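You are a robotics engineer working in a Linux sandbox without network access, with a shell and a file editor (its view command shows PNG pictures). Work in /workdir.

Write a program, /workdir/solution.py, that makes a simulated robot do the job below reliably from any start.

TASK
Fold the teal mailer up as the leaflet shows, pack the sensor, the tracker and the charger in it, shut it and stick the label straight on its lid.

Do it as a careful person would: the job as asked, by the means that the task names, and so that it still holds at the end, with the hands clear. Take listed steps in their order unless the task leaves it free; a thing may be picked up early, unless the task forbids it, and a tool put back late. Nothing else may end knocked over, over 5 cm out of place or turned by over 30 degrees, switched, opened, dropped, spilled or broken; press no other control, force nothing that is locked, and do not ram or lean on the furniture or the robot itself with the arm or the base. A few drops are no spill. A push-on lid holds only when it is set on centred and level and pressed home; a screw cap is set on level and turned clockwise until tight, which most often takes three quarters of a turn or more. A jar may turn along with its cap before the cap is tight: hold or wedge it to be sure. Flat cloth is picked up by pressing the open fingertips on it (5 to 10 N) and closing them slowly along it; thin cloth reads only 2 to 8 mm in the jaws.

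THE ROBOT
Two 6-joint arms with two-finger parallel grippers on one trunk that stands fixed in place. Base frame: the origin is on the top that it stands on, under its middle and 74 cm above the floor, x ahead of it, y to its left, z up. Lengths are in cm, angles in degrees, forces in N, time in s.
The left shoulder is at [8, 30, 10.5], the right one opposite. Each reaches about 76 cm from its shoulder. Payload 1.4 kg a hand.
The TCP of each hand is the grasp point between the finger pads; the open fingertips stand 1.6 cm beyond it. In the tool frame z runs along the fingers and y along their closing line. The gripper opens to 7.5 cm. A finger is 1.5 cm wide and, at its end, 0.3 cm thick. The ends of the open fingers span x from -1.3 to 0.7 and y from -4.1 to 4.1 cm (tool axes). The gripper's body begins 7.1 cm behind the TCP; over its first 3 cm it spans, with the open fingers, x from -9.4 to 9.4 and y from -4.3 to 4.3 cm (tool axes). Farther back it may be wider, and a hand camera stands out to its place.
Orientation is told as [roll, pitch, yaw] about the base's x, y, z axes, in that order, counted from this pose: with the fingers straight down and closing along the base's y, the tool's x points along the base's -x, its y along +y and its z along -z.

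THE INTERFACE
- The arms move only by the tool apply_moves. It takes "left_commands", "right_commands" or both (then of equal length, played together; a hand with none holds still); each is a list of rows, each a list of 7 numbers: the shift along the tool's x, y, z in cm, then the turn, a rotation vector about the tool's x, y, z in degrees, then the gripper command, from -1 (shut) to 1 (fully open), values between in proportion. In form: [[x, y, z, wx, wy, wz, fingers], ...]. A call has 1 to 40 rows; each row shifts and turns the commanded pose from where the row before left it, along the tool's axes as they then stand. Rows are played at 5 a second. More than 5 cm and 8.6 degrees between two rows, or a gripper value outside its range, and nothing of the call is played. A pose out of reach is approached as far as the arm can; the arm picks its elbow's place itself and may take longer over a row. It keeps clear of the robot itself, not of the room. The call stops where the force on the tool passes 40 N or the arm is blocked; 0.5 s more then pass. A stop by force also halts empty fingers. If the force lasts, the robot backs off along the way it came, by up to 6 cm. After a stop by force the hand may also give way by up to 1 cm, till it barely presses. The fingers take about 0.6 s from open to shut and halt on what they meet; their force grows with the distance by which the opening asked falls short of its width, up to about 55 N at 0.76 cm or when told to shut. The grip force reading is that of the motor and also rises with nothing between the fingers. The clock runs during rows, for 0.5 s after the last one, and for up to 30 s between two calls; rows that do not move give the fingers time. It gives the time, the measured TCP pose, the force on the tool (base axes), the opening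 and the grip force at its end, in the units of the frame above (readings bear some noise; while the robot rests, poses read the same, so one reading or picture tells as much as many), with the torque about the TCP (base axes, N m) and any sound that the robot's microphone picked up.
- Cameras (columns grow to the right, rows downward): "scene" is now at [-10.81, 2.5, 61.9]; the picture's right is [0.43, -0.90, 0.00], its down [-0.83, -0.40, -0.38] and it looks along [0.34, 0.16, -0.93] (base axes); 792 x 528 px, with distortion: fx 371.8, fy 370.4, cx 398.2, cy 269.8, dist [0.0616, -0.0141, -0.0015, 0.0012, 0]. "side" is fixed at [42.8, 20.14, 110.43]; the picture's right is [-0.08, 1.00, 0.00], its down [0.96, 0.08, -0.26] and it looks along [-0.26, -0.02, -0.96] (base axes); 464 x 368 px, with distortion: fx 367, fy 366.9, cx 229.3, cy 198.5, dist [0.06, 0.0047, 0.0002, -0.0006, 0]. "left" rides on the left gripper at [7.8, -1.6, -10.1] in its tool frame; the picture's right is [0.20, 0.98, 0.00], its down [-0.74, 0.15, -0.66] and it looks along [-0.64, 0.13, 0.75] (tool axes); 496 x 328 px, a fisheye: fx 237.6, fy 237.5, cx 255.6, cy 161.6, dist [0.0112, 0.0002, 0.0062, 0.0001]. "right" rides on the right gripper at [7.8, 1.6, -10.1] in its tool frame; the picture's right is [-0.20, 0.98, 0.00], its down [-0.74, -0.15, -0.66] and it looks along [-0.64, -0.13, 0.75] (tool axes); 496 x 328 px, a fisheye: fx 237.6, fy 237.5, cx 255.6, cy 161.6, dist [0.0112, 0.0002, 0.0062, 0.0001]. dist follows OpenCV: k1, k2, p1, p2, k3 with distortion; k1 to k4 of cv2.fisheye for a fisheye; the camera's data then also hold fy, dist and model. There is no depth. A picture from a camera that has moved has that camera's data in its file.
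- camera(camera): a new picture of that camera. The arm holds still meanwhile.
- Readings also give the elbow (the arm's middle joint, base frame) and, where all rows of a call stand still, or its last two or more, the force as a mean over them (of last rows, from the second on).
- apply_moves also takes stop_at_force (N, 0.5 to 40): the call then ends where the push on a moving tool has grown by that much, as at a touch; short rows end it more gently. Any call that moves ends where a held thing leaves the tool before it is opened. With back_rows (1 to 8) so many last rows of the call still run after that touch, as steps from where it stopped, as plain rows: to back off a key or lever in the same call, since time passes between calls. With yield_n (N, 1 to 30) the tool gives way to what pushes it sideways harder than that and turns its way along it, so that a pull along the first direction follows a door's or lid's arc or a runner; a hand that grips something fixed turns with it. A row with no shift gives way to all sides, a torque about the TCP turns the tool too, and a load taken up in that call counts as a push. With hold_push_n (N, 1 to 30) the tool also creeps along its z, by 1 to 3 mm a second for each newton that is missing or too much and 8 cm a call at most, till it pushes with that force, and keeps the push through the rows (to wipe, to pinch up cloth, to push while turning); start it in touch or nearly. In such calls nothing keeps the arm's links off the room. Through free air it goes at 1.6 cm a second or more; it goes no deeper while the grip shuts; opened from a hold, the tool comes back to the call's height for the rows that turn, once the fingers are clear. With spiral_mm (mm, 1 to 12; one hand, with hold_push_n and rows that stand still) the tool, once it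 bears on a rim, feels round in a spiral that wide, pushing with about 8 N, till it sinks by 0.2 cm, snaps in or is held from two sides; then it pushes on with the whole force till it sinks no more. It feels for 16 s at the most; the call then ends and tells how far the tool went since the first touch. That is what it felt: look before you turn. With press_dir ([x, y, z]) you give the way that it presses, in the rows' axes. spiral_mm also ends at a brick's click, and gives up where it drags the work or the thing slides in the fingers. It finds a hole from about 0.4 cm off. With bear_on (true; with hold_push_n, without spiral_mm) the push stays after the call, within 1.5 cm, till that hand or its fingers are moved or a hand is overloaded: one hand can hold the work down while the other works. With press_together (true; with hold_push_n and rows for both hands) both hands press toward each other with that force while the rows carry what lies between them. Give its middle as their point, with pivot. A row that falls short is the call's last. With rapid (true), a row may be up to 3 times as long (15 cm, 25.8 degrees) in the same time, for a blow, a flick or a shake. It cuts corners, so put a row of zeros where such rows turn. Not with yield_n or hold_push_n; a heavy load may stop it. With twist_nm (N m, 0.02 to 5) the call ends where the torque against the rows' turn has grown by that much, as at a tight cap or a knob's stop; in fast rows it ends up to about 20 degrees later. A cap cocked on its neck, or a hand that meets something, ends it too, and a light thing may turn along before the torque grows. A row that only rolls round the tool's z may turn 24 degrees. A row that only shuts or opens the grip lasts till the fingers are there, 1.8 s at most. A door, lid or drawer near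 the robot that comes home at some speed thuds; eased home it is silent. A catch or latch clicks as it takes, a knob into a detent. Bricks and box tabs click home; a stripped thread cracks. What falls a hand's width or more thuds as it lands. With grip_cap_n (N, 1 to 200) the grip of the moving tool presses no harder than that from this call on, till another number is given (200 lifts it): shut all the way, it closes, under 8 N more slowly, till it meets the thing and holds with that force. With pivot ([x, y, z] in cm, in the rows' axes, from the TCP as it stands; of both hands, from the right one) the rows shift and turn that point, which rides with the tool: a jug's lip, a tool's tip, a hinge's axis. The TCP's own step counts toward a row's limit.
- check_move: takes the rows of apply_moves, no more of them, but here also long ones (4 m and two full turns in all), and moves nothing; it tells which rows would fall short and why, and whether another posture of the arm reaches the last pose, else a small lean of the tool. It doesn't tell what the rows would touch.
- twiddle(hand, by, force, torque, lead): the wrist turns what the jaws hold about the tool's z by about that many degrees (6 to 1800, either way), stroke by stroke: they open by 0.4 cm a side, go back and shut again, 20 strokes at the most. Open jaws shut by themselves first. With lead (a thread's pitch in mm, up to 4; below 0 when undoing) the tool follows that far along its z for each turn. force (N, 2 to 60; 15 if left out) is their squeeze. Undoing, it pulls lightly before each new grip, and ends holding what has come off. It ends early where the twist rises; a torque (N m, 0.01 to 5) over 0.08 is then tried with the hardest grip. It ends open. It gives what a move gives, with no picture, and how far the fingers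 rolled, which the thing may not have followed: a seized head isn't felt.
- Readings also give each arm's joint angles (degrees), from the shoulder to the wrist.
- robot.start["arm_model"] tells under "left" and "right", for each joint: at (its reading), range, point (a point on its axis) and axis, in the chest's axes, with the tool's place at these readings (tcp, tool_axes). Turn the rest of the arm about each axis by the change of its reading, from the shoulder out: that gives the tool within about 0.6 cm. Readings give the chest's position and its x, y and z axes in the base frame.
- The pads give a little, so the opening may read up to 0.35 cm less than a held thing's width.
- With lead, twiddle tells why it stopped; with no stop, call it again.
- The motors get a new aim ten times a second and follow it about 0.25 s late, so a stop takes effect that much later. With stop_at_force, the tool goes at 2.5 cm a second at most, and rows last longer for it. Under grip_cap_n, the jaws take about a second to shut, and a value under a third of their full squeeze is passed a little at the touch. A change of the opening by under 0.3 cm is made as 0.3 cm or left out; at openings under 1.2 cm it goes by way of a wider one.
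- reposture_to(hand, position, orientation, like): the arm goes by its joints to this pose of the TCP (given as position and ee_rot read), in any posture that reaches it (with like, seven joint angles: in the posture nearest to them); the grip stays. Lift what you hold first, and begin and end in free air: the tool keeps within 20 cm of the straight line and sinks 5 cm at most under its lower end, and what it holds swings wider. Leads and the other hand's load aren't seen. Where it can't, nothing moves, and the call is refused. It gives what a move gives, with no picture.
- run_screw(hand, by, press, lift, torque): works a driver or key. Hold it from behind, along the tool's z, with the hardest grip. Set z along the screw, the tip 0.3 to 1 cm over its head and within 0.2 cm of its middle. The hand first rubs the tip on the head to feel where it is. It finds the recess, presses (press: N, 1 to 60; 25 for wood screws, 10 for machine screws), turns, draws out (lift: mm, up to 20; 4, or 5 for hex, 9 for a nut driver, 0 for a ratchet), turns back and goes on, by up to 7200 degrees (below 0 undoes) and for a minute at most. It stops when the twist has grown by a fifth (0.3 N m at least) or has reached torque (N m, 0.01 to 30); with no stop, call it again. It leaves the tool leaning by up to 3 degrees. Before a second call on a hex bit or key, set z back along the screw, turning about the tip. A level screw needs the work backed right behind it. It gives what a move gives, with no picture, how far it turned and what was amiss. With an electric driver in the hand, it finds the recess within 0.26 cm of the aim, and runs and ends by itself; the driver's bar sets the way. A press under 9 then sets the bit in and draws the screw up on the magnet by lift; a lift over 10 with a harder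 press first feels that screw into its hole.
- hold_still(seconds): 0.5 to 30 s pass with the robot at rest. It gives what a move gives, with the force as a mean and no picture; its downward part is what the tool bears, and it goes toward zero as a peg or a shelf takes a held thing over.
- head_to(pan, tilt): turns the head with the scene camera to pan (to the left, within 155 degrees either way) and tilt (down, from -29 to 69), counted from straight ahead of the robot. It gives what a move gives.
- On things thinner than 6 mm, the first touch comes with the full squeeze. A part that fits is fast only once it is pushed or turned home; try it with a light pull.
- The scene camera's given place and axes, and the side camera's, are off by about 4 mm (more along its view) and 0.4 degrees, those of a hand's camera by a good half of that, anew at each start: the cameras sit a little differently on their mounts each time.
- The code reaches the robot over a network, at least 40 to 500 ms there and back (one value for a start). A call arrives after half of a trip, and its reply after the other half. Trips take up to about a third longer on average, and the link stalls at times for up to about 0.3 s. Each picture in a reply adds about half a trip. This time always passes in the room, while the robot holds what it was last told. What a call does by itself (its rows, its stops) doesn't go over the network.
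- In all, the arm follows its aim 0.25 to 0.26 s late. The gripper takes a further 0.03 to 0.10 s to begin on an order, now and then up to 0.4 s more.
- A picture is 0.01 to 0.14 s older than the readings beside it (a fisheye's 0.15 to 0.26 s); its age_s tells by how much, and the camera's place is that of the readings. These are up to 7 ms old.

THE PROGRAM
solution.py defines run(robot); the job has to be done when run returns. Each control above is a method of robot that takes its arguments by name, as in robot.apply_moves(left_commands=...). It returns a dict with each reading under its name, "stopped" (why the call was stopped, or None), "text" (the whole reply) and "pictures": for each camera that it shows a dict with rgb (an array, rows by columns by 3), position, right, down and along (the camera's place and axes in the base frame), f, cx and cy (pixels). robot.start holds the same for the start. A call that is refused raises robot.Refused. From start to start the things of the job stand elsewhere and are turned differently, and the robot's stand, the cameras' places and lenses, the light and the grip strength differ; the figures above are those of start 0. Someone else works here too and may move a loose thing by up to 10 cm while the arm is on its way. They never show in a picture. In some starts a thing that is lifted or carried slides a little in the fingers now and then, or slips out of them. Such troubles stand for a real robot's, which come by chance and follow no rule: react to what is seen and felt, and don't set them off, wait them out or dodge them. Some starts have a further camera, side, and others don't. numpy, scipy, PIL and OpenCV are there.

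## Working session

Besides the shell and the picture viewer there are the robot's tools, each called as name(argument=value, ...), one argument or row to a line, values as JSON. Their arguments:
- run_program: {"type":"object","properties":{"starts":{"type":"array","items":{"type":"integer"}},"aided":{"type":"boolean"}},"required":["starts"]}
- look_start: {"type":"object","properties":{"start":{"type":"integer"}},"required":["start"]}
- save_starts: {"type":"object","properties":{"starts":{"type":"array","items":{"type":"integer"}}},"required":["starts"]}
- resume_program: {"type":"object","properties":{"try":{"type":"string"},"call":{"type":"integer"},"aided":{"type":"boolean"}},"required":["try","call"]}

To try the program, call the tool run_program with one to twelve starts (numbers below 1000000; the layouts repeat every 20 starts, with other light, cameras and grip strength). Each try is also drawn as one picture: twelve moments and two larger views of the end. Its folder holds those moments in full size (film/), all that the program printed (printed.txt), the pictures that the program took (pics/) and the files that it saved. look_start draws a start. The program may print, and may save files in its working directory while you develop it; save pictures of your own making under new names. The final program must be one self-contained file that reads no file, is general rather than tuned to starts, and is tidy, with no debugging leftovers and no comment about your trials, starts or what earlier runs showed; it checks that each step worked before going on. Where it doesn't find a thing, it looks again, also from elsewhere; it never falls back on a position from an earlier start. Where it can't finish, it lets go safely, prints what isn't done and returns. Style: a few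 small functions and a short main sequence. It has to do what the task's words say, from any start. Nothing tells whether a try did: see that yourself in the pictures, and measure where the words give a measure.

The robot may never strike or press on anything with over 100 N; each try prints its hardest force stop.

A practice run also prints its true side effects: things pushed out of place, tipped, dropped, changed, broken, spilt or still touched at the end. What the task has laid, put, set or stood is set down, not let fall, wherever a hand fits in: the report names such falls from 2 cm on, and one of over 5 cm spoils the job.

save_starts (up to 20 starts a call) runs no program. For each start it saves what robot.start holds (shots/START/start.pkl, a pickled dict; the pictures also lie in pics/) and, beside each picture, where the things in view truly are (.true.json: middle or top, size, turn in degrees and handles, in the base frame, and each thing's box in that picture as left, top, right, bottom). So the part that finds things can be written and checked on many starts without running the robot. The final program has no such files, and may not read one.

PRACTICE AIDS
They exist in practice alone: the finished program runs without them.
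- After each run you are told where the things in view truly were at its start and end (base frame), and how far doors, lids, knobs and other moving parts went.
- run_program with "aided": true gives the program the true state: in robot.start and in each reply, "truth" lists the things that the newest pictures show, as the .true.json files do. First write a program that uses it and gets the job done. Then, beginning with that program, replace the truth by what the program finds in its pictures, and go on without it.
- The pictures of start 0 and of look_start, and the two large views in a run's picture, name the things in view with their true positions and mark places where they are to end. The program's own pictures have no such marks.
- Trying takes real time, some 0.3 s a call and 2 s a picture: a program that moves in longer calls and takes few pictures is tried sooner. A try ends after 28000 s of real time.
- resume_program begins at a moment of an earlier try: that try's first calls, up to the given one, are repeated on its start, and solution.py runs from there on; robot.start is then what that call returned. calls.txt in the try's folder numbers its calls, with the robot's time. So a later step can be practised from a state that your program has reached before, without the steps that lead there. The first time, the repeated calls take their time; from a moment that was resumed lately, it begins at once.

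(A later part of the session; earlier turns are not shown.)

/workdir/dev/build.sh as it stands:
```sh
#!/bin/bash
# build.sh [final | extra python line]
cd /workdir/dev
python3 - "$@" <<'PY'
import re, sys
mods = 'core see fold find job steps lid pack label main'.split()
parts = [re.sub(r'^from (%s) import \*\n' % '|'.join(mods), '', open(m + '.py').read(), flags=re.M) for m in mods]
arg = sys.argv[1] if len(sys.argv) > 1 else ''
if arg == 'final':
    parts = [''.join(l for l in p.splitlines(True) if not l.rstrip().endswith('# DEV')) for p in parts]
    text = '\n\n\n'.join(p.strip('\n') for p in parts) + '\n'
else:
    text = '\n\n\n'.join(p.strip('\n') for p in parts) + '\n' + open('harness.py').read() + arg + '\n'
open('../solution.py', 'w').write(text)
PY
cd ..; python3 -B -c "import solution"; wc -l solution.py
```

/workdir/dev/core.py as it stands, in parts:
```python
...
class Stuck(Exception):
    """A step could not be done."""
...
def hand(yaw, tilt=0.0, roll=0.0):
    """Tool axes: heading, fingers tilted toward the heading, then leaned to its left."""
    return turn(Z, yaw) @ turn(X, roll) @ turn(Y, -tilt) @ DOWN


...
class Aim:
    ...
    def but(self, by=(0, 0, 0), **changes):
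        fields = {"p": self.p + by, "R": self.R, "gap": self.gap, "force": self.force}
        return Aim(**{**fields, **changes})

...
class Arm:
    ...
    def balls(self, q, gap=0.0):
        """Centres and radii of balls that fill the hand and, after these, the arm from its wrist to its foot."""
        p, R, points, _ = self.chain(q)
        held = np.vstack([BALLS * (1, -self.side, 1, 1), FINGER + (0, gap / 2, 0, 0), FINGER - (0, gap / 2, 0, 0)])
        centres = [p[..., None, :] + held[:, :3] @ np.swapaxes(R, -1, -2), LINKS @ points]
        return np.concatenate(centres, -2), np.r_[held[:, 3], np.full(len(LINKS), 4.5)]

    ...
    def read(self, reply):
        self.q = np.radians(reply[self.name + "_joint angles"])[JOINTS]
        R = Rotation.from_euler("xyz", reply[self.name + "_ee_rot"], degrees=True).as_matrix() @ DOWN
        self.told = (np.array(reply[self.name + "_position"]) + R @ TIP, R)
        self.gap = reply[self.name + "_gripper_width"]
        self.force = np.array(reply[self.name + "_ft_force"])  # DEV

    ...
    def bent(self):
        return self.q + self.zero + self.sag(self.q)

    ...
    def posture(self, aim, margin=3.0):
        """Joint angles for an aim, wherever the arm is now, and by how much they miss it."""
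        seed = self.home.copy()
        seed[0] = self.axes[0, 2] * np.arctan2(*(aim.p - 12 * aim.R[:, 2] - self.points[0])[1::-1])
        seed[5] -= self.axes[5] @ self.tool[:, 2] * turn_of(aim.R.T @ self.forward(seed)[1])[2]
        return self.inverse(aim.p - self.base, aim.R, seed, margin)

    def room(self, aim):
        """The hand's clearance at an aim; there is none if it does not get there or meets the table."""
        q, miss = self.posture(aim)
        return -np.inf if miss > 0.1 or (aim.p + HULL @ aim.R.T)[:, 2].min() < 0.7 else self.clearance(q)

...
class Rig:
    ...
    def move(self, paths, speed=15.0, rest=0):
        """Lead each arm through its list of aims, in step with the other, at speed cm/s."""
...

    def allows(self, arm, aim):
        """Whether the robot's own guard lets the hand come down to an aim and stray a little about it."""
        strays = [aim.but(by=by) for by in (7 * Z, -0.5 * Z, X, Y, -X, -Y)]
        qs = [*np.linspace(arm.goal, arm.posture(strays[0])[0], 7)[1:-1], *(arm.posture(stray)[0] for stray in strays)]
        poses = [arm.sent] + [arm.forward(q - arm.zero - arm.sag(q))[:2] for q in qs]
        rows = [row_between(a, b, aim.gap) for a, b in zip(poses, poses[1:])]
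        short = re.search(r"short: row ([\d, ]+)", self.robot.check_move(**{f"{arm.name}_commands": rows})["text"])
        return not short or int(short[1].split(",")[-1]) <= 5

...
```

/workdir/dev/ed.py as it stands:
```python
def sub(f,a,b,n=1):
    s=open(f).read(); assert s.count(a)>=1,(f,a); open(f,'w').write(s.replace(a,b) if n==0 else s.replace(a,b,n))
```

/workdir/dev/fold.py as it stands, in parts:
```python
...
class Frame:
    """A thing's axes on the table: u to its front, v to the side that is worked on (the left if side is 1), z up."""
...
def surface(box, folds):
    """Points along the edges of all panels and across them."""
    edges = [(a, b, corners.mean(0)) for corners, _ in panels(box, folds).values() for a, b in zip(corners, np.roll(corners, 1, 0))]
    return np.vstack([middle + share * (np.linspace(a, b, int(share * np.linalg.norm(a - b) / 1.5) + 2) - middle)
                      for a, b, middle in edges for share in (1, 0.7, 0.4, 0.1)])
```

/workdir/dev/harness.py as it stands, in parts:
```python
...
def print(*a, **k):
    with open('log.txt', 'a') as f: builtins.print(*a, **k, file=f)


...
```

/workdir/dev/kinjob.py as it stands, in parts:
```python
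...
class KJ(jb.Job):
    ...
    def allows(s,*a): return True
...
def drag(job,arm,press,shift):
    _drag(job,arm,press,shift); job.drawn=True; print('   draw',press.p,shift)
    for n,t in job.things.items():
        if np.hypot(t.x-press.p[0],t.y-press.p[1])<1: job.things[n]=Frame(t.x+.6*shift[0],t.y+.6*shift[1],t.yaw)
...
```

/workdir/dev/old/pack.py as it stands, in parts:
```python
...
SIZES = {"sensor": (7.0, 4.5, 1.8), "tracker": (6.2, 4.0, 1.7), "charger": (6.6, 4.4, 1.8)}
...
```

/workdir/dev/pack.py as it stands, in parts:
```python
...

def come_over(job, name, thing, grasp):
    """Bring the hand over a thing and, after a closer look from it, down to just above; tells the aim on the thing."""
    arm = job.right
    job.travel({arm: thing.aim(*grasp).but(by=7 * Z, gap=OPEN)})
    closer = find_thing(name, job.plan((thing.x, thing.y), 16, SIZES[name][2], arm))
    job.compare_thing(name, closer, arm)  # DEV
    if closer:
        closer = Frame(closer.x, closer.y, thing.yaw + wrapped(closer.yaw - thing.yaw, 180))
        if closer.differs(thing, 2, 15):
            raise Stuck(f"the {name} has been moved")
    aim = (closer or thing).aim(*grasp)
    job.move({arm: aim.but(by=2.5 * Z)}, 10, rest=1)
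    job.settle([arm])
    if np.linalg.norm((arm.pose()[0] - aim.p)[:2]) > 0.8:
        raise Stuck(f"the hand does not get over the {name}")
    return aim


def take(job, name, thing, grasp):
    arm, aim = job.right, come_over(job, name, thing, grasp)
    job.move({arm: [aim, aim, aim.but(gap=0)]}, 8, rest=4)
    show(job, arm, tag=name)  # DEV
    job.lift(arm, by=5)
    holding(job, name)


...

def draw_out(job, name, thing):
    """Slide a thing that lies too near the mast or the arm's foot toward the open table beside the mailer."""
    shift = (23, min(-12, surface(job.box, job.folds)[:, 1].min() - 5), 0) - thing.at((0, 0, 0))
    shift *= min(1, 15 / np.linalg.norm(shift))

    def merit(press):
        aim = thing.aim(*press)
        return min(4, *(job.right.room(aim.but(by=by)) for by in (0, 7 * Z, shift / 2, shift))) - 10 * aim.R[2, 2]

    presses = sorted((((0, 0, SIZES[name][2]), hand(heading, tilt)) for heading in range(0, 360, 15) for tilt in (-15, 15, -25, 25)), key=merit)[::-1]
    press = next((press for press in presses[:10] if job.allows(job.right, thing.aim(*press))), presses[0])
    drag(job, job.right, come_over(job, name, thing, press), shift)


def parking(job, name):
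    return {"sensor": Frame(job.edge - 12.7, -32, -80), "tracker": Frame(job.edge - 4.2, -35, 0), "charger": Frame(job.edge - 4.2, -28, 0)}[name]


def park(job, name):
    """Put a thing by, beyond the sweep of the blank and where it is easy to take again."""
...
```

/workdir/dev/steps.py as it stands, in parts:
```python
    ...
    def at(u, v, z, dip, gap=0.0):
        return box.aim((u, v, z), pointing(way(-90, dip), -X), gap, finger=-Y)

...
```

resume_program(
  try="058_start100",
  call=18,
  aided=true,
)

```text
start 100: the program ran to its end; ended at 43 s after 38 calls; force stops 0; side effects: none; picture: runs/060_start100/film.png
truly, at the start (base frame, cm): teal mailer middle [22.6, 16.8, 0.2], turned 100.0 degrees; sensor middle [25.2, -16.8, 0.9], turned 68.0 degrees; teal mailer inside top [22.2, 16.7, 0.3], turned 100.0 degrees; tracker middle [16.4, -14.7, 0.9], turned 64.0 degrees; charger middle [8.1, -13.4, 0.9], turned 76.0 degrees; label middle [14.0, 58.0, 7.5], turned 71.0 degrees; teal mailer right front ear middle [29.2, 30.0, 0.2], turned to -0.0 degrees (shut 90.0, open 0.0); teal mailer front wall middle [31.3, 18.2, 0.2], turned to 0.0 degrees (shut 90.0, open 0.0); teal mailer right outer wall middle [20.5, 29.6, 0.2], turned to -0.0 degrees (shut 90.0, open 0.0); teal mailer right wall top middle [19.9, 33.0, 0.2], turned to 0.0 degrees (shut 90.0, open 0.0); teal mailer right inner wall middle [19.3, 36.4, 0.2], turned to 0.0 degrees (shut 90.0, open 0.0); teal mailer left front ear middle [33.2, 6.4, 0.2], turned to -0.0 degrees (shut 90.0, open 0.0); teal mailer right back ear middle [12.1, 27.1, 0.2], turned to 0.0 degrees (shut 90.0, open 0.0); teal mailer back wall middle [13.9, 15.3, 0.2], turned to -0.0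 degrees (shut 90.0, open 0.0); teal mailer left outer wall middle [24.8, 3.9, 0.2], turned to -0.0 degrees (shut 90.0, open 0.0); teal mailer left inner wall middle [26.0, -2.9, 0.2], turned to 0.0 degrees (shut 90.0, open 0.0)
truly, at the end (base frame, cm): teal mailer middle [22.6, 16.8, 0.2], turned 100.0 degrees; sensor middle [25.2, -16.8, 0.9], turned 68.0 degrees; teal mailer inside top [22.2, 16.7, 0.3], turned 100.0 degrees; tracker middle [16.4, -14.7, 0.9], turned 64.0 degrees; charger middle [8.1, -13.4, 0.9], turned 76.0 degrees; label middle [14.0, 58.0, 7.5], turned 71.0 degrees; teal mailer right front ear middle [29.2, 30.0, 0.2], turned to -0.0 degrees (shut 90.0, open 0.0); teal mailer right wall top middle [19.9, 33.0, 0.2], turned to 0.0 degrees (shut 90.0, open 0.0); teal mailer right outer wall middle [20.5, 29.6, 0.2], turned to -0.0 degrees (shut 90.0, open 0.0); teal mailer right inner wall middle [19.3, 36.4, 0.2], turned to 0.0 degrees (shut 90.0, open 0.0); teal mailer front wall middle [31.3, 18.2, 0.2], turned to 0.0 degrees (shut 90.0, open 0.0); teal mailer right back ear middle [12.1, 27.1, 0.2], turned to 0.0 degrees (shut 90.0, open 0.0); teal mailer back wall middle [13.9, 15.3, 0.2], turned to -0.0 degrees (shut 90.0, open 0.0); teal mailer left front ear middle [33.2, 6.4, 0.2], turned to -0.0 degrees (shut 90.0, open 0.0); teal mailer right lid wing middle [3.6, 24.7, 0.2], turned to 0.0 degrees (shut 90.0, open 0.0); teal mailer left outer wall middle [24.8, 3.9, 0.2], turned to -0.0 degrees (shut 90.0, open 0.0)
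truly, parts that move: teal mailer right front ear turns from 90 (shut) to 0 (open) degrees: -0 at the start, -0 to -0 on the way, -0 at the end; teal mailer front wall turns from 90 (shut) to 0 (open) degrees: 0 at the start, 0 to 0 on the way, 0 at the end; teal mailer right outer wall turns from 90 (shut) to 0 (open) degrees: -0 at the start, -0 to -0 on the way, -0 at the end; teal mailer right wall top turns from 90 (shut) to 0 (open) degrees: 0 at the start, 0 to 0 on the way, 0 at the end; teal mailer right inner wall turns from 90 (shut) to 0 (open) degrees: 0 at the start, 0 to 0 on the way, 0 at the end; teal mailer left front ear turns from 90 (shut) to 0 (open) degrees: -0 at the start, -0 to -0 on the way, -0 at the end; teal mailer right back ear turns from 90 (shut) to 0 (open) degrees: 0 at the start, 0 to 0 on the way, 0 at the end; teal mailer back wall turns from 90 (shut) to 0 (open) degrees: -0 at the start, -0 to -0 on the way, -0 at the end
```

```bash
cd /workdir; cat runs/060_start100/log.txt | cut -c1-700
```

```text
resumed /workdir/runs/058_start100/ck_1_0.mark
(11.3, -23.5) 2 15/-15:-0.0- 0/-15:-0.7-
(7, -21) 3 45/-15:0.6- 30/-15:-0.5- 60/-15:-0.8-
(15, -26) 5 345/-15:1.3+ 330/-15:0.3- 0/-15:-0.1+ 75/-15:-0.8- 90/-15:-0.9-
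(2, -22) 2 75/-15:-0.8- 60/-15:-0.9-
(-4, -20) 24 60/-25:2.6- 60/-15:2.2- 45/-35:1.8- 45/-25:1.8- 75/-15:1.6- 45/-15:1.3- 180/-25:1.3- 30/-35:1.1- 60/-35:1.0- 165/-15:0.9- 30/-25:0.9- 30/-15:0.8- 90/-15:0.6- 150/-15:0.6- 180/-15:0.5- 195/-25:0.0- 15/-35:-0.1- 15/-25:-0.1- 135/-15:-0.3- 105/-15:-0.3- 195/-15:-0.4- 75/-25:-0.4- 15/-15:-0.6- 180/15:-1.0-
(14, -32) 2 300/-15:-0.3- 315/-15:-0.5-
```

```bash
cd /workdir/dev; cp pack.py old/pack058.py; cat > /tmp/e.py <<'E'
from ed import sub
sub('pack.py','''def come_over(job, name, thing, grasp):
    """Bring the hand over a thing and, after a closer look from it, down to just above; tells the aim on the thing."""
    arm = job.right
''','''def come_over(job, arm, name, thing, grasp):
    """Bring a hand over a thing and, after a closer look from it, down to just above; tells the aim on the thing."""
''')
sub('pack.py','come_over(job, name, thing, grasp)\n    job.move({arm: [aim, aim,','come_over(job, job.right, name, thing, grasp)\n    job.move({arm: [aim, aim,')
s=open('pack.py').read()
a=s.index('def draw_out('); b=s.index('def parking(')
s=s[:a]+'''def draw_out(job, name, thing):
    """Slide a thing that lies too near the mast or the right arm's foot toward the open table, with the left hand if need be."""
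    shift = (23, min(-12, surface(job.box, job.folds)[:, 1].min() - 5), 0) - thing.at((0, 0, 0))
    shift *= min(1, 15 / np.linalg.norm(shift))

    def presses(arm, tilts):
        def merit(press):
            aim = thing.aim(*press)
            return min(4, *(arm.room(aim.but(by=by)) for by in (0, 7 * Z, shift / 2, shift))), job.elbowroom(arm, aim)

        merits = [(min(merit(press)), press) for heading in range(0, 360, 15) for tilt in tilts for press in [((0, 0, SIZES[name][2]), hand(heading, tilt))]]
        return [(arm, press) for room, press in sorted(merits, key=lambda choice: 10 * choice[1][1][2, 2] - choice[0])[:10] if room > -1]

    choices = presses(job.right, (-15, 15, -25, 25)) + presses(job.left, (25, 35))
    arm, press = next((choice for choice in choices if job.allows(choice[0], thing.aim(*choice[1]))), choices[0])
    drag(job, arm, come_over(job, arm, name, thing, press), shift)


'''+s[b:]
open('pack.py','w').write(s)
E
cat kinjob.py | head -70
```

```text
"""Kinematics-only stand-in: reports reach, joint margins and clearances of a step."""
from off import *
import core, job as jb, steps, lid, pack, label, main, builtins
from find import SIZES
class Fake:
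    start=ST; n=0
class KJ(jb.Job):
    carrying=False
    def travel(s,*a,**k):
        s.mode='T'; s.ob=cKDTree(s.obstacles()); super().travel(*a,**k); s.mode=''
    mode=''
    def __init__(s,box,folds=None,things=None):
        super().__init__(Fake()); s.edge=34; s.box=box; s.folds=dict(folds or {}); s.things=things or {}; s.reset(); s.aside(); s.reset(); s.look()
    def reset(s): s.w={}; s.t=0
    def wait(s,t): s.t+=int(5*t)
    def look(s): pass
    def glimpse(s,loose): return s.box,{}
    def find(s,name): return s.things[name]
    def plan(s,*a,**k):
        class P:
            def hide_dark(s): pass
        return P()
    def allows(s,*a): return True
    def compare_thing(s,*a): pass
    def compare_held(s,*a): pass
    def mark(s,k,v):
        if v<s.w.get(k,(1e9,))[0]: s.w[k]=(v,s.t)
    def play(s,ticks,**o):
        for tick in ticks:
            s.t+=1
            for arm,aim in tick.items():
                arm.worst=0; arm.command(aim); arm.q=arm.goal-arm.zero-arm.sag(arm.goal); arm.gap=aim.gap or (4 if s.carrying else .2); n=arm.name[0]
                d=np.degrees(arm.goal); lim=np.degrees(arm.limits); m=np.minimum(d-lim[:,0],lim[:,1]-d)
                s.mark(n+'miss',-arm.worst); s.mark(n+'clr',arm.clearance(arm.goal))
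                for j in range(6): s.mark(f'{n}J{j+1}',m[j])
                c,r=arm.balls(arm.goal,aim.gap); B=list(range(14))
                if s.mode: s.mark(n+'Tob',(s.ob.query(c[:-8])[0]-r[:-8]).min())
                s.mark(n+'z',(c[B,2]-r[B]).min())
                if s.t%3==0: s.mark(n+'ob',(np.linalg.norm(c[B,None]-s.obstacles(),axis=2)-r[B,None]).min())
            (c,r),(c2,r2)=s.left.balls(s.left.goal),s.right.balls(s.right.goal); B=list(range(14))
            s.mark('arms',(np.linalg.norm(c[B,None]-c2[B],axis=2)-r[B,None]-r2[B]).min())
        s.clicks=2
        return len(ticks),None
    def report(s,tag=''):
        lim={'miss':-.15,'clr':1.0,'z':0.3,'ob':0.0,'Tob':2.0,'rms':4}
        print(tag,s.t,*[f'{k}={v:.1f}@{t}' for k,(v,t) in s.w.items() if v<lim.get(k[1:],2.5)]); s.reset()
CUR=[None]
for m in (steps,lid,pack,label,jb): m.truth=m.show=m.local=lambda *a,**k:None
for m in (steps,label,lid,pack): m.close_on_card=lambda j,a,p:j.move({a:p},8,rest=3); m.print=lambda *a,**k:None
pack.choose_grip,pack.find_label=label.choose_grip,label.find_label
pack.find_thing=lambda name,plan:None
label.find_thing=lambda name,plan:CUR[0].box.__class__(*CUR[0].box.at((0,1.8,0))[:2],CUR[0].box.yaw)
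label.find_held_label=lambda plan,tip,axes:(1.4,0,0)
label.label_on_feeder=lambda job,arm=None:job.things["label"]
_park=pack.park
def park(job,name):
    job.drawn=False; _park(job,name)
    if not job.drawn: job.things[name]=pack.parking(job,name)
_drag=pack.drag
def drag(job,arm,press,shift):
    _drag(job,arm,press,shift); job.drawn=True; print('   draw',press.p,shift)
    for n,t in job.things.items():
        if np.hypot(t.x-press.p[0],t.y-press.p[1])<1: job.things[n]=Frame(t.x+.6*shift[0],t.y+.6*shift[1],t.yaw)
pack.drag=drag
pack.park=park
BOXED={'front':90,'back':90,'lid':-40,**{(n,s):90 for n in HALF_PANELS for s in (1,-1)},'tuck':75}
def layout(s):
    T=things(s); m=T['teal mailer']
    j=KJ(Frame(*m['centre'][:2],wrapped(m['yaw']-90)),{},{n:Frame(*T[n]['centre'][:2],T[n]['yaw']-90*(n=='label')) for n in SIZES}); CUR[0]=j
    return j
```

```bash
cd /workdir/dev; cp pack.py old/pack058.py; cp core.py old/core058.py; cat > /tmp/e.py <<'E'
from ed import sub
sub('pack.py','''def come_over(job, name, thing, grasp):
    """Bring the hand over a thing and, after a closer look from it, down to just above; tells the aim on the thing."""
    arm = job.right
''','''def come_over(job, arm, name, thing, grasp):
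    """Bring a hand over a thing and, after a closer look from it, down to just above; tells the aim on the thing."""
''')
sub('pack.py','job.right, come_over(job, name, thing, grasp)\n','job.right, come_over(job, job.right, name, thing, grasp)\n')
s=open('pack.py').read()
a=s.index('def draw_out('); b=s.index('def parking(')
s=s[:a]+'''def draw_out(job, name, thing):
    """Slide a thing that lies too near the mast or the right arm's foot toward the open table, with the left hand if need be."""
    shift = (23, min(-12, surface(job.box, job.folds)[:, 1].min() - 5), 0) - thing.at((0, 0, 0))
    shift *= min(1, 15 / np.linalg.norm(shift))

    def room(arm, press):
        aim = thing.aim(*press)
        return min(4, job.leeway(arm, aim), *(arm.room(aim.but(by=by)) for by in (0, 7 * Z, shift / 2, shift)))

    choices = []
    for arm, tilts in ((job.right, (-15, 15, -25, 25)), (job.left, (15, 25, 35))):
        presses = [((0, 0, SIZES[name][2]), hand(heading, tilt)) for heading in range(0, 360, 15) for tilt in tilts]
        presses.sort(key=lambda press: 10 * press[1][2, 2] - room(arm, press))
        choices += [(arm, press) for press in presses[:10] if room(arm, press) > -1]
    if not choices:
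        raise Stuck(f"the {name} is out of reach")
    arm, press = next(((arm, press) for arm, press in choices if job.allows(arm, thing.aim(*press))), choices[0])
    print('    draw', arm.name, press[1][:, 2], round(room(arm, press), 1), choices.index((arm, press)) if 0 else len(choices))  # DEV
    drag(job, arm, come_over(job, arm, name, thing, press), shift)


'''+s[b:]
open('pack.py','w').write(s)
sub('core.py','''    def allows(self, arm, aim):''','''    def leeway(self, arm, aim):
        """How far an arm at this aim keeps from the other one."""
        other = self.right if arm is self.left else self.left
        (centres, radii), (others, sizes) = arm.balls(arm.posture(aim)[0]), other.balls(other.bent())
        return (np.linalg.norm(centres[:, None] - others, axis=-1) - radii[:, None] - sizes).min()

    def allows(self, arm, aim):''')
E
PYTHONPATH=. python3 /tmp/e.py; sed -i 's/, choices.index((arm, press)) if 0 else len(choices))/, len(choices))/' pack.py; cat > exp.py <<'E'
def experiment(job):
    global drag, come_over
    drag = lambda *a: None
    come_over = lambda job, arm, name, thing, press: print('      ', job.robot.n, np.degrees(arm.posture(thing.aim(*press))[0]).round())
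    for xy in [(11.3, -23.5), (7, -21), (15, -26), (2, -22), (-4, -20), (14, -32), (-4.7, -11.1), (-5.8, -18.5), (2.4, -13.5), (2.5, -18), (4.4, -9), (-2, -26), (12, -21), (-8, -14)]:
        print(xy, job.robot.n, round(time.process_time()))
        with suppress(Stuck): draw_out(job, 'tracker', Frame(*xy, 70))
    raise Enough
STEPS = [STEPS[0], (experiment, '')]
E
./build.sh "$(cat exp.py)"
```

```text
1858 solution.py
```

resume_program(
  try="058_start100",
  call=18,
)

```text
start 100: the program ran to its end; ended at 65 s after 73 calls; force stops 0; side effects: none; picture: runs/061_start100/film.png
truly, at the start (base frame, cm): teal mailer middle [22.6, 16.8, 0.2], turned 100.0 degrees; sensor middle [25.2, -16.8, 0.9], turned 68.0 degrees; teal mailer inside top [22.2, 16.7, 0.3], turned 100.0 degrees; tracker middle [16.4, -14.7, 0.9], turned 64.0 degrees; charger middle [8.1, -13.4, 0.9], turned 76.0 degrees; label middle [14.0, 58.0, 7.5], turned 71.0 degrees; teal mailer right front ear middle [29.2, 30.0, 0.2], turned to -0.0 degrees (shut 90.0, open 0.0); teal mailer front wall middle [31.3, 18.2, 0.2], turned to 0.0 degrees (shut 90.0, open 0.0); teal mailer right outer wall middle [20.5, 29.6, 0.2], turned to -0.0 degrees (shut 90.0, open 0.0); teal mailer right wall top middle [19.9, 33.0, 0.2], turned to 0.0 degrees (shut 90.0, open 0.0); teal mailer right inner wall middle [19.3, 36.4, 0.2], turned to 0.0 degrees (shut 90.0, open 0.0); teal mailer left front ear middle [33.2, 6.4, 0.2], turned to -0.0 degrees (shut 90.0, open 0.0); teal mailer right back ear middle [12.1, 27.1, 0.2], turned to 0.0 degrees (shut 90.0, open 0.0); teal mailer back wall middle [13.9, 15.3, 0.2], turned to -0.0 degrees (shut 90.0, open 0.0); teal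 mailer left outer wall middle [24.8, 3.9, 0.2], turned to -0.0 degrees (shut 90.0, open 0.0); teal mailer left inner wall middle [26.0, -2.9, 0.2], turned to 0.0 degrees (shut 90.0, open 0.0)
truly, at the end (base frame, cm): teal mailer middle [22.6, 16.8, 0.2], turned 100.0 degrees; sensor middle [25.2, -16.8, 0.9], turned 68.0 degrees; teal mailer inside top [22.2, 16.7, 0.3], turned 100.0 degrees; tracker middle [16.4, -14.7, 0.9], turned 64.0 degrees; charger middle [8.1, -13.4, 0.9], turned 76.0 degrees; label middle [14.0, 58.0, 7.5], turned 71.0 degrees; teal mailer right front ear middle [29.2, 30.0, 0.2], turned to -0.0 degrees (shut 90.0, open 0.0); teal mailer right wall top middle [19.9, 33.0, 0.2], turned to 0.0 degrees (shut 90.0, open 0.0); teal mailer right outer wall middle [20.5, 29.6, 0.2], turned to -0.0 degrees (shut 90.0, open 0.0); teal mailer right inner wall middle [19.3, 36.4, 0.2], turned to 0.0 degrees (shut 90.0, open 0.0); teal mailer front wall middle [31.3, 18.2, 0.2], turned to 0.0 degrees (shut 90.0, open 0.0); teal mailer right back ear middle [12.1, 27.1, 0.2], turned to 0.0 degrees (shut 90.0, open 0.0); teal mailer back wall middle [13.9, 15.3, 0.2], turned to -0.0 degrees (shut 90.0, open 0.0); teal mailer left front ear middle [33.2, 6.4, 0.2], turned to -0.0 degrees (shut 90.0, open 0.0); teal mailer right lid wing middle [3.6, 24.7, 0.2], turned to 0.0 degrees (shut 90.0, open 0.0); teal mailer left outer wall middle [24.8, 3.9, 0.2], turned to -0.0 degrees (shut 90.0, open 0.0)
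truly, parts that move: teal mailer right front ear turns from 90 (shut) to 0 (open) degrees: -0 at the start, -0 to -0 on the way, -0 at the end; teal mailer front wall turns from 90 (shut) to 0 (open) degrees: 0 at the start, 0 to 0 on the way, 0 at the end; teal mailer right outer wall turns from 90 (shut) to 0 (open) degrees: -0 at the start, -0 to -0 on the way, -0 at the end; teal mailer right wall top turns from 90 (shut) to 0 (open) degrees: 0 at the start, 0 to 0 on the way, 0 at the end; teal mailer right inner wall turns from 90 (shut) to 0 (open) degrees: 0 at the start, 0 to 0 on the way, 0 at the end; teal mailer left front ear turns from 90 (shut) to 0 (open) degrees: -0 at the start, -0 to -0 on the way, -0 at the end; teal mailer right back ear turns from 90 (shut) to 0 (open) degrees: 0 at the start, 0 to 0 on the way, 0 at the end; teal mailer back wall turns from 90 (shut) to 0 (open) degrees: -0 at the start, -0 to -0 on the way, -0 at the end
```

```bash
cd /workdir; cat runs/061_start100/log.txt | cut -c1-200
```

```text
resumed /workdir/runs/058_start100/ck_1_0.mark
(11.3, -23.5) 18 0
    draw right [-0.13  0.22 -0.97] 0.2 4
       22 [ 29. -15. 143.  66.  85.  19.]
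(7, -21) 22 3
    draw right [-0.22  0.13 -0.97] 0.5 10
       32 [ 62. -14. 143.  66.  85.  21.]
(15, -26) 32 5
    draw right [ 0.    0.26 -0.97] 1.2 4
       33 [  3. -12. 141.  65.  84.  22.]
(2, -22) 33 7
    draw right [-0.26  0.   -0.97] -0.5 10
       43 [ 93. -15. 143.  66.  84.  22.]
(-4, -20) 43 9
    draw left [-0.42  0.   -0.91] 2.5 20
       59 [100.  41.  71.  43.  86.  -9.]
(14, -32) 59 11
    draw right [ 0.13  0.22 -0.97] -0.0 2
       61 [-33. -15. 143.  66.  86.  17.]
(-4.7, -11.1) 61 15
    draw right [-0.07  0.25 -0.97] 0.5 20
       67 [ 96. -16. 143.  50.  75. 101.]
(-5.8, -18.5) 67 17
    draw right [-0.22  0.13 -0.97] 2.5 20
       69 [106. -14. 142.  58.  76.  65.]
(2.4, -13.5) 69 19
    draw right [-0.18  0.18 -0.97] 4 20
       70 [ 77.  -6. 136.  60.  78.  51.]
(2.5, -18) 70 20
    draw left [-0.21 -0.37 -0.91] 2.5 20
       81 [ 97.  38.  74.  50. 108.  45.]
(4.4, -9) 81 22
    draw right [ 0.    0.42 -0.91] 3.4 20
       84 [ 61.  -9. 142.  50.  65.  80.]
(-2, -26) 84 23
    draw left [-0.57  0.   -0.82] 0.2 5
       89 [ 96.  45.  67.  33.  82. -11.]
(12, -21) 89 27
    draw right [-0.13  0.22 -0.97] 1.8 18
       90 [ 35. -11. 140.  64.  84.  24.]
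(-8, -14) 90 28
    draw right [-0.13  0.22 -0.97] 2.9 18
       91 [107. -16. 143.  51.  75.  97.]
```

```bash
cd /workdir/dev; ls; ls old; diff old/pack058.py pack.py; diff old/core058.py core.py; cat build.sh
```

```text
allv.pkl
bench_things.py
bench_things2.py
build.sh
calib.pkl
core.py
data.py
dbg.py
ed.py
exp.py
f1.py
f2.py
f3.py
f4.py
fd.py
find.py
flat.py
fold.py
g1.py
g2.py
g3.py
g4.py
g5.py
g6.py
geo.py
harness.py
job.py
kin.py
kinjob.py
label.py
lib0.py
lid.py
lv.py
main.py
mc1.py
mc2.py
mj.py
mock.py
montage.py
mt.py
off.py
old
pack.py
pr.sh
replay.py
rf.py
see.py
steps.py
sync_exp.py
sysid.py
t1.py
t10.py
t11.py
t12.py
t13.py
t14.py
t15.py
t16.py
t17.py
t18.py
t19.py
t2.py
t20.py
t21.py
t22.py
t23.py
t24.py
t25.py
t26.py
t27.py
t28.py
t29.py
t3.py
t30.py
t4.py
t5.py
t6.py
t7.py
t8.py
t9.py
tc.py
te.py
tj.py
tk.py
tm.py
tr.py
tv.py
u1.py
u2.py
u3.py
u4.py
u5.py
u6.py
u7.py
u8.py
u9.py
v1.py
v2.py
v3.py
v4.py
c11
core.py
core058.py
exp.py
final056.py
find.py
find058.py
harness.py
job058.py
kinjob.py
label.py
label058.py
lid.py
pack.py
pack058.py
sol043.py
sol045.py
sol046.py
sol049.py
sol050.py
sol053.py
steps.py
11,13c11,12
< def come_over(job, name, thing, grasp):
<     """Bring the hand over a thing and, after a closer look from it, down to just above; tells the aim on the thing."""
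<     arm = job.right
---
> def come_over(job, arm, name, thing, grasp):
>     """Bring a hand over a thing and, after a closer look from it, down to just above; tells the aim on the thing."""
30c29
<     arm, aim = job.right, come_over(job, name, thing, grasp)
---
>     arm, aim = job.right, come_over(job, job.right, name, thing, grasp)
61c60
<     """Slide a thing that lies too near the mast or the arm's foot toward the open table beside the mailer."""
---
>     """Slide a thing that lies too near the mast or the right arm's foot toward the open table, with the left hand if need be."""
65c64
<     def merit(press):
---
>     def room(arm, press):
67c66
<         return min(4, *(job.right.room(aim.but(by=by)) for by in (0, 7 * Z, shift / 2, shift))) - 10 * aim.R[2, 2]
---
>         return min(4, job.leeway(arm, aim), *(arm.room(aim.but(by=by)) for by in (0, 7 * Z, shift / 2, shift)))
69,71c68,77
<     presses = sorted((((0, 0, SIZES[name][2]), hand(heading, tilt)) for heading in range(0, 360, 15) for tilt in (-15, 15, -25, 25)), key=merit)[::-1]
<     press = next((press for press in presses[:10] if job.allows(job.right, thing.aim(*press))), presses[0])
<     drag(job, job.right, come_over(job, name, thing, press), shift)
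---
>     choices = []
>     for arm, tilts in ((job.right, (-15, 15, -25, 25)), (job.left, (15, 25, 35))):
>         presses = [((0, 0, SIZES[name][2]), hand(heading, tilt)) for heading in range(0, 360, 15) for tilt in tilts]
>         presses.sort(key=lambda press: 10 * press[1][2, 2] - room(arm, press))
>         choices += [(arm, press) for press in presses[:10] if room(arm, press) > -1]
>     if not choices:
>         raise Stuck(f"the {name} is out of reach")
>     arm, press = next(((arm, press) for arm, press in choices if job.allows(arm, thing.aim(*press))), choices[0])
>     print('    draw', arm.name, press[1][:, 2], round(room(arm, press), 1), len(choices))  # DEV
>     drag(job, arm, come_over(job, arm, name, thing, press), shift)
349a350,355
>     def leeway(self, arm, aim):
>         """How far an arm at this aim keeps from the other one."""
>         other = self.right if arm is self.left else self.left
>         (centres, radii), (others, sizes) = arm.balls(arm.posture(aim)[0]), other.balls(other.bent())
>         return (np.linalg.norm(centres[:, None] - others, axis=-1) - radii[:, None] - sizes).min()
> 
#!/bin/bash
# build.sh [final | extra python line]
cd /workdir/dev
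python3 - "$@" <<'PY'
import re, sys
mods = 'core see fold find job steps lid pack label main'.split()
parts = [re.sub(r'^from (%s) import \*\n' % '|'.join(mods), '', open(m + '.py').read(), flags=re.M) for m in mods]
arg = sys.argv[1] if len(sys.argv) > 1 else ''
if arg == 'final':
    parts = [''.join(l for l in p.splitlines(True) if not l.rstrip().endswith('# DEV')) for p in parts]
    text = '\n\n\n'.join(p.strip('\n') for p in parts) + '\n'
else:
    text = '\n\n\n'.join(p.strip('\n') for p in parts) + '\n' + open('harness.py').read() + arg + '\n'
open('../solution.py', 'w').write(text)
PY
cd ..; python3 -B -c "import solution"; wc -l solution.py
```

```bash
cd /workdir/dev; cat pack.py
```

```text
from lid import *

SLOTS = {"sensor": 5.7, "charger": -4.7, "tracker": 0.5}


def holding(job, name):
    if abs(job.right.gap - SIZES[name][1]) > 0.8:
        raise Stuck(f"the {name} is not in the fingers")


def come_over(job, arm, name, thing, grasp):
    """Bring a hand over a thing and, after a closer look from it, down to just above; tells the aim on the thing."""
    job.travel({arm: thing.aim(*grasp).but(by=7 * Z, gap=OPEN)})
    closer = find_thing(name, job.plan((thing.x, thing.y), 16, SIZES[name][2], arm))
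    job.compare_thing(name, closer, arm)  # DEV
    if closer:
        closer = Frame(closer.x, closer.y, thing.yaw + wrapped(closer.yaw - thing.yaw, 180))
        if closer.differs(thing, 2, 15):
            raise Stuck(f"the {name} has been moved")
    aim = (closer or thing).aim(*grasp)
    job.move({arm: aim.but(by=2.5 * Z)}, 10, rest=1)
    job.settle([arm])
    if np.linalg.norm((arm.pose()[0] - aim.p)[:2]) > 0.8:
        raise Stuck(f"the hand does not get over the {name}")
    return aim


def take(job, name, thing, grasp):
    arm, aim = job.right, come_over(job, job.right, name, thing, grasp)
    job.move({arm: [aim, aim, aim.but(gap=0)]}, 8, rest=4)
    show(job, arm, tag=name)  # DEV
    job.lift(arm, by=5)
    holding(job, name)


def set_down(job, name, aim, opening):
    arm = job.right
    job.move({arm: aim.but(by=1.5 * Z)}, 10, rest=1)
    job.settle([arm])
    job.move({arm: [aim, aim.but(force=-3 * Z)]}, 5, rest=1)
    show(job, arm, tag='down')  # DEV
    holding(job, name)
    aim = aim.but(p=(*aim.p[:2], max(aim.p[2], arm.pose()[0][2])))
    loose = aim.but(gap=arm.gap + opening)
    job.move({arm: [aim] + [loose] * 3 + [loose.but(by=-3 * aim.R[:, 2]), loose.but(by=5 * Z - 3 * aim.R[:, 2])]})


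def reachable_grasp(job, name, thing, tilts, room):
    """The first grasp across a thing's width, told in its frame, that the right hand has room for."""
    for tilt in tilts:
        for heading in (0, 180):
            grasp = (0, 0, 0.5), hand(heading, tilt), SIZES[name][1] + 2.4
            aim = thing.aim(*grasp)
            if job.right.reaches([aim, aim.but(by=7 * Z)], room) and job.allows(job.right, aim):
                return grasp
    return None


def draw_out(job, name, thing):
    """Slide a thing that lies too near the mast or the right arm's foot toward the open table, with the left hand if need be."""
    shift = (23, min(-12, surface(job.box, job.folds)[:, 1].min() - 5), 0) - thing.at((0, 0, 0))
    shift *= min(1, 15 / np.linalg.norm(shift))

    def room(arm, press):
        aim = thing.aim(*press)
        return min(4, job.leeway(arm, aim), *(arm.room(aim.but(by=by)) for by in (0, 7 * Z, shift / 2, shift)))

    choices = []
    for arm, tilts in ((job.right, (-15, 15, -25, 25)), (job.left, (15, 25, 35))):
        presses = [((0, 0, SIZES[name][2]), hand(heading, tilt)) for heading in range(0, 360, 15) for tilt in tilts]
        presses.sort(key=lambda press: 10 * press[1][2, 2] - room(arm, press))
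        choices += [(arm, press) for press in presses[:10] if room(arm, press) > -1]
    if not choices:
        raise Stuck(f"the {name} is out of reach")
    arm, press = next(((arm, press) for arm, press in choices if job.allows(arm, thing.aim(*press))), choices[0])
    print('    draw', arm.name, press[1][:, 2], round(room(arm, press), 1), len(choices))  # DEV
    drag(job, arm, come_over(job, arm, name, thing, press), shift)


def parking(job, name):
    return {"sensor": Frame(job.edge - 12.7, -32, -80), "tracker": Frame(job.edge - 4.2, -35, 0), "charger": Frame(job.edge - 4.2, -28, 0)}[name]


def park(job, name):
    """Put a thing by, beyond the sweep of the blank and where it is easy to take again."""
    thing = job.find(name)
    grasp = reachable_grasp(job, name, thing, (20, 10, 0, -10, -20), 3)
    if grasp is None:
        draw_out(job, name, thing)
        return
    down, _ = first_reached(job.right, ([aim, aim.but(by=5 * Z)] for by in (0, 180, 15, -15, 165, 195)
                                        for aim in [parking(job, name).aim((0, 0, 0.5), turn(Z, by) @ grasp[1])]))
    take(job, name, thing, grasp)
    job.travel({job.right: down.but(by=5 * Z)})
    holding(job, name)
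    set_down(job, name, down, 1.6)


def clear_table(job):
    for name in ("sensor", "tracker", "charger"):
        job.insist(lambda: park(job, name), lambda: not job.find(name).differs(parking(job, name), 2.5, 180), f"the {name} lies in the way", tries=7)


def put_in(job, name):
    arm, thing = job.right, job.find(name)
    grasp = reachable_grasp(job, name, thing, (20, 10, 30), 0.7)
    if grasp is None:
        park(job, name)
        raise Stuck(f"the {name} had to be turned first")
    take(job, name, thing, grasp)
    job.look()
    down = job.box.aim((-0.4, SLOTS[name], 0.8), hand(180, 20, -2.3 * SLOTS[name]))
    near = Aim((job.box.x + 2, job.box.y - 15, 5.5), hand(job.box.yaw + 180, 20))
    job.travel({arm: near}, np.inf)
    holding(job, name)
    job.move({arm: [near.but(by=4.5 * Z), down.but(by=9 * Z - 2 * down.R[:, 2] * (1, 1, 0))]}, rest=1)
    job.settle([arm], 0.5, 2)
    holding(job, name)
    job.move({arm: down.but(by=-4 * down.R[:, 2])})
    set_down(job, name, down, 0.8)
    job.lift(arm, by=3)


def left_out(job, name):
    thing = find_thing(name, job.plan((17, -8), 38, SIZES[name][2]))
    job.compare_thing(name, thing, None)  # DEV
    return thing and (np.abs(job.box.local(thing.at((0, 0, 0)))) > (5.65, 9.8, 1)).any()


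def pack(job):
    """Turn the box so that the label will go on easily, and lay the three things in it side by side."""
    (_, skew, _), _ = choose_grip(job.left, find_label(job))
    place_box(job, 8, -6, -55 - max(skew, 0))
    for name in SLOTS:
        job.insist(lambda: put_in(job, name), lambda: not left_out(job, name), f"the {name} is not in the mailer", tries=5)
```

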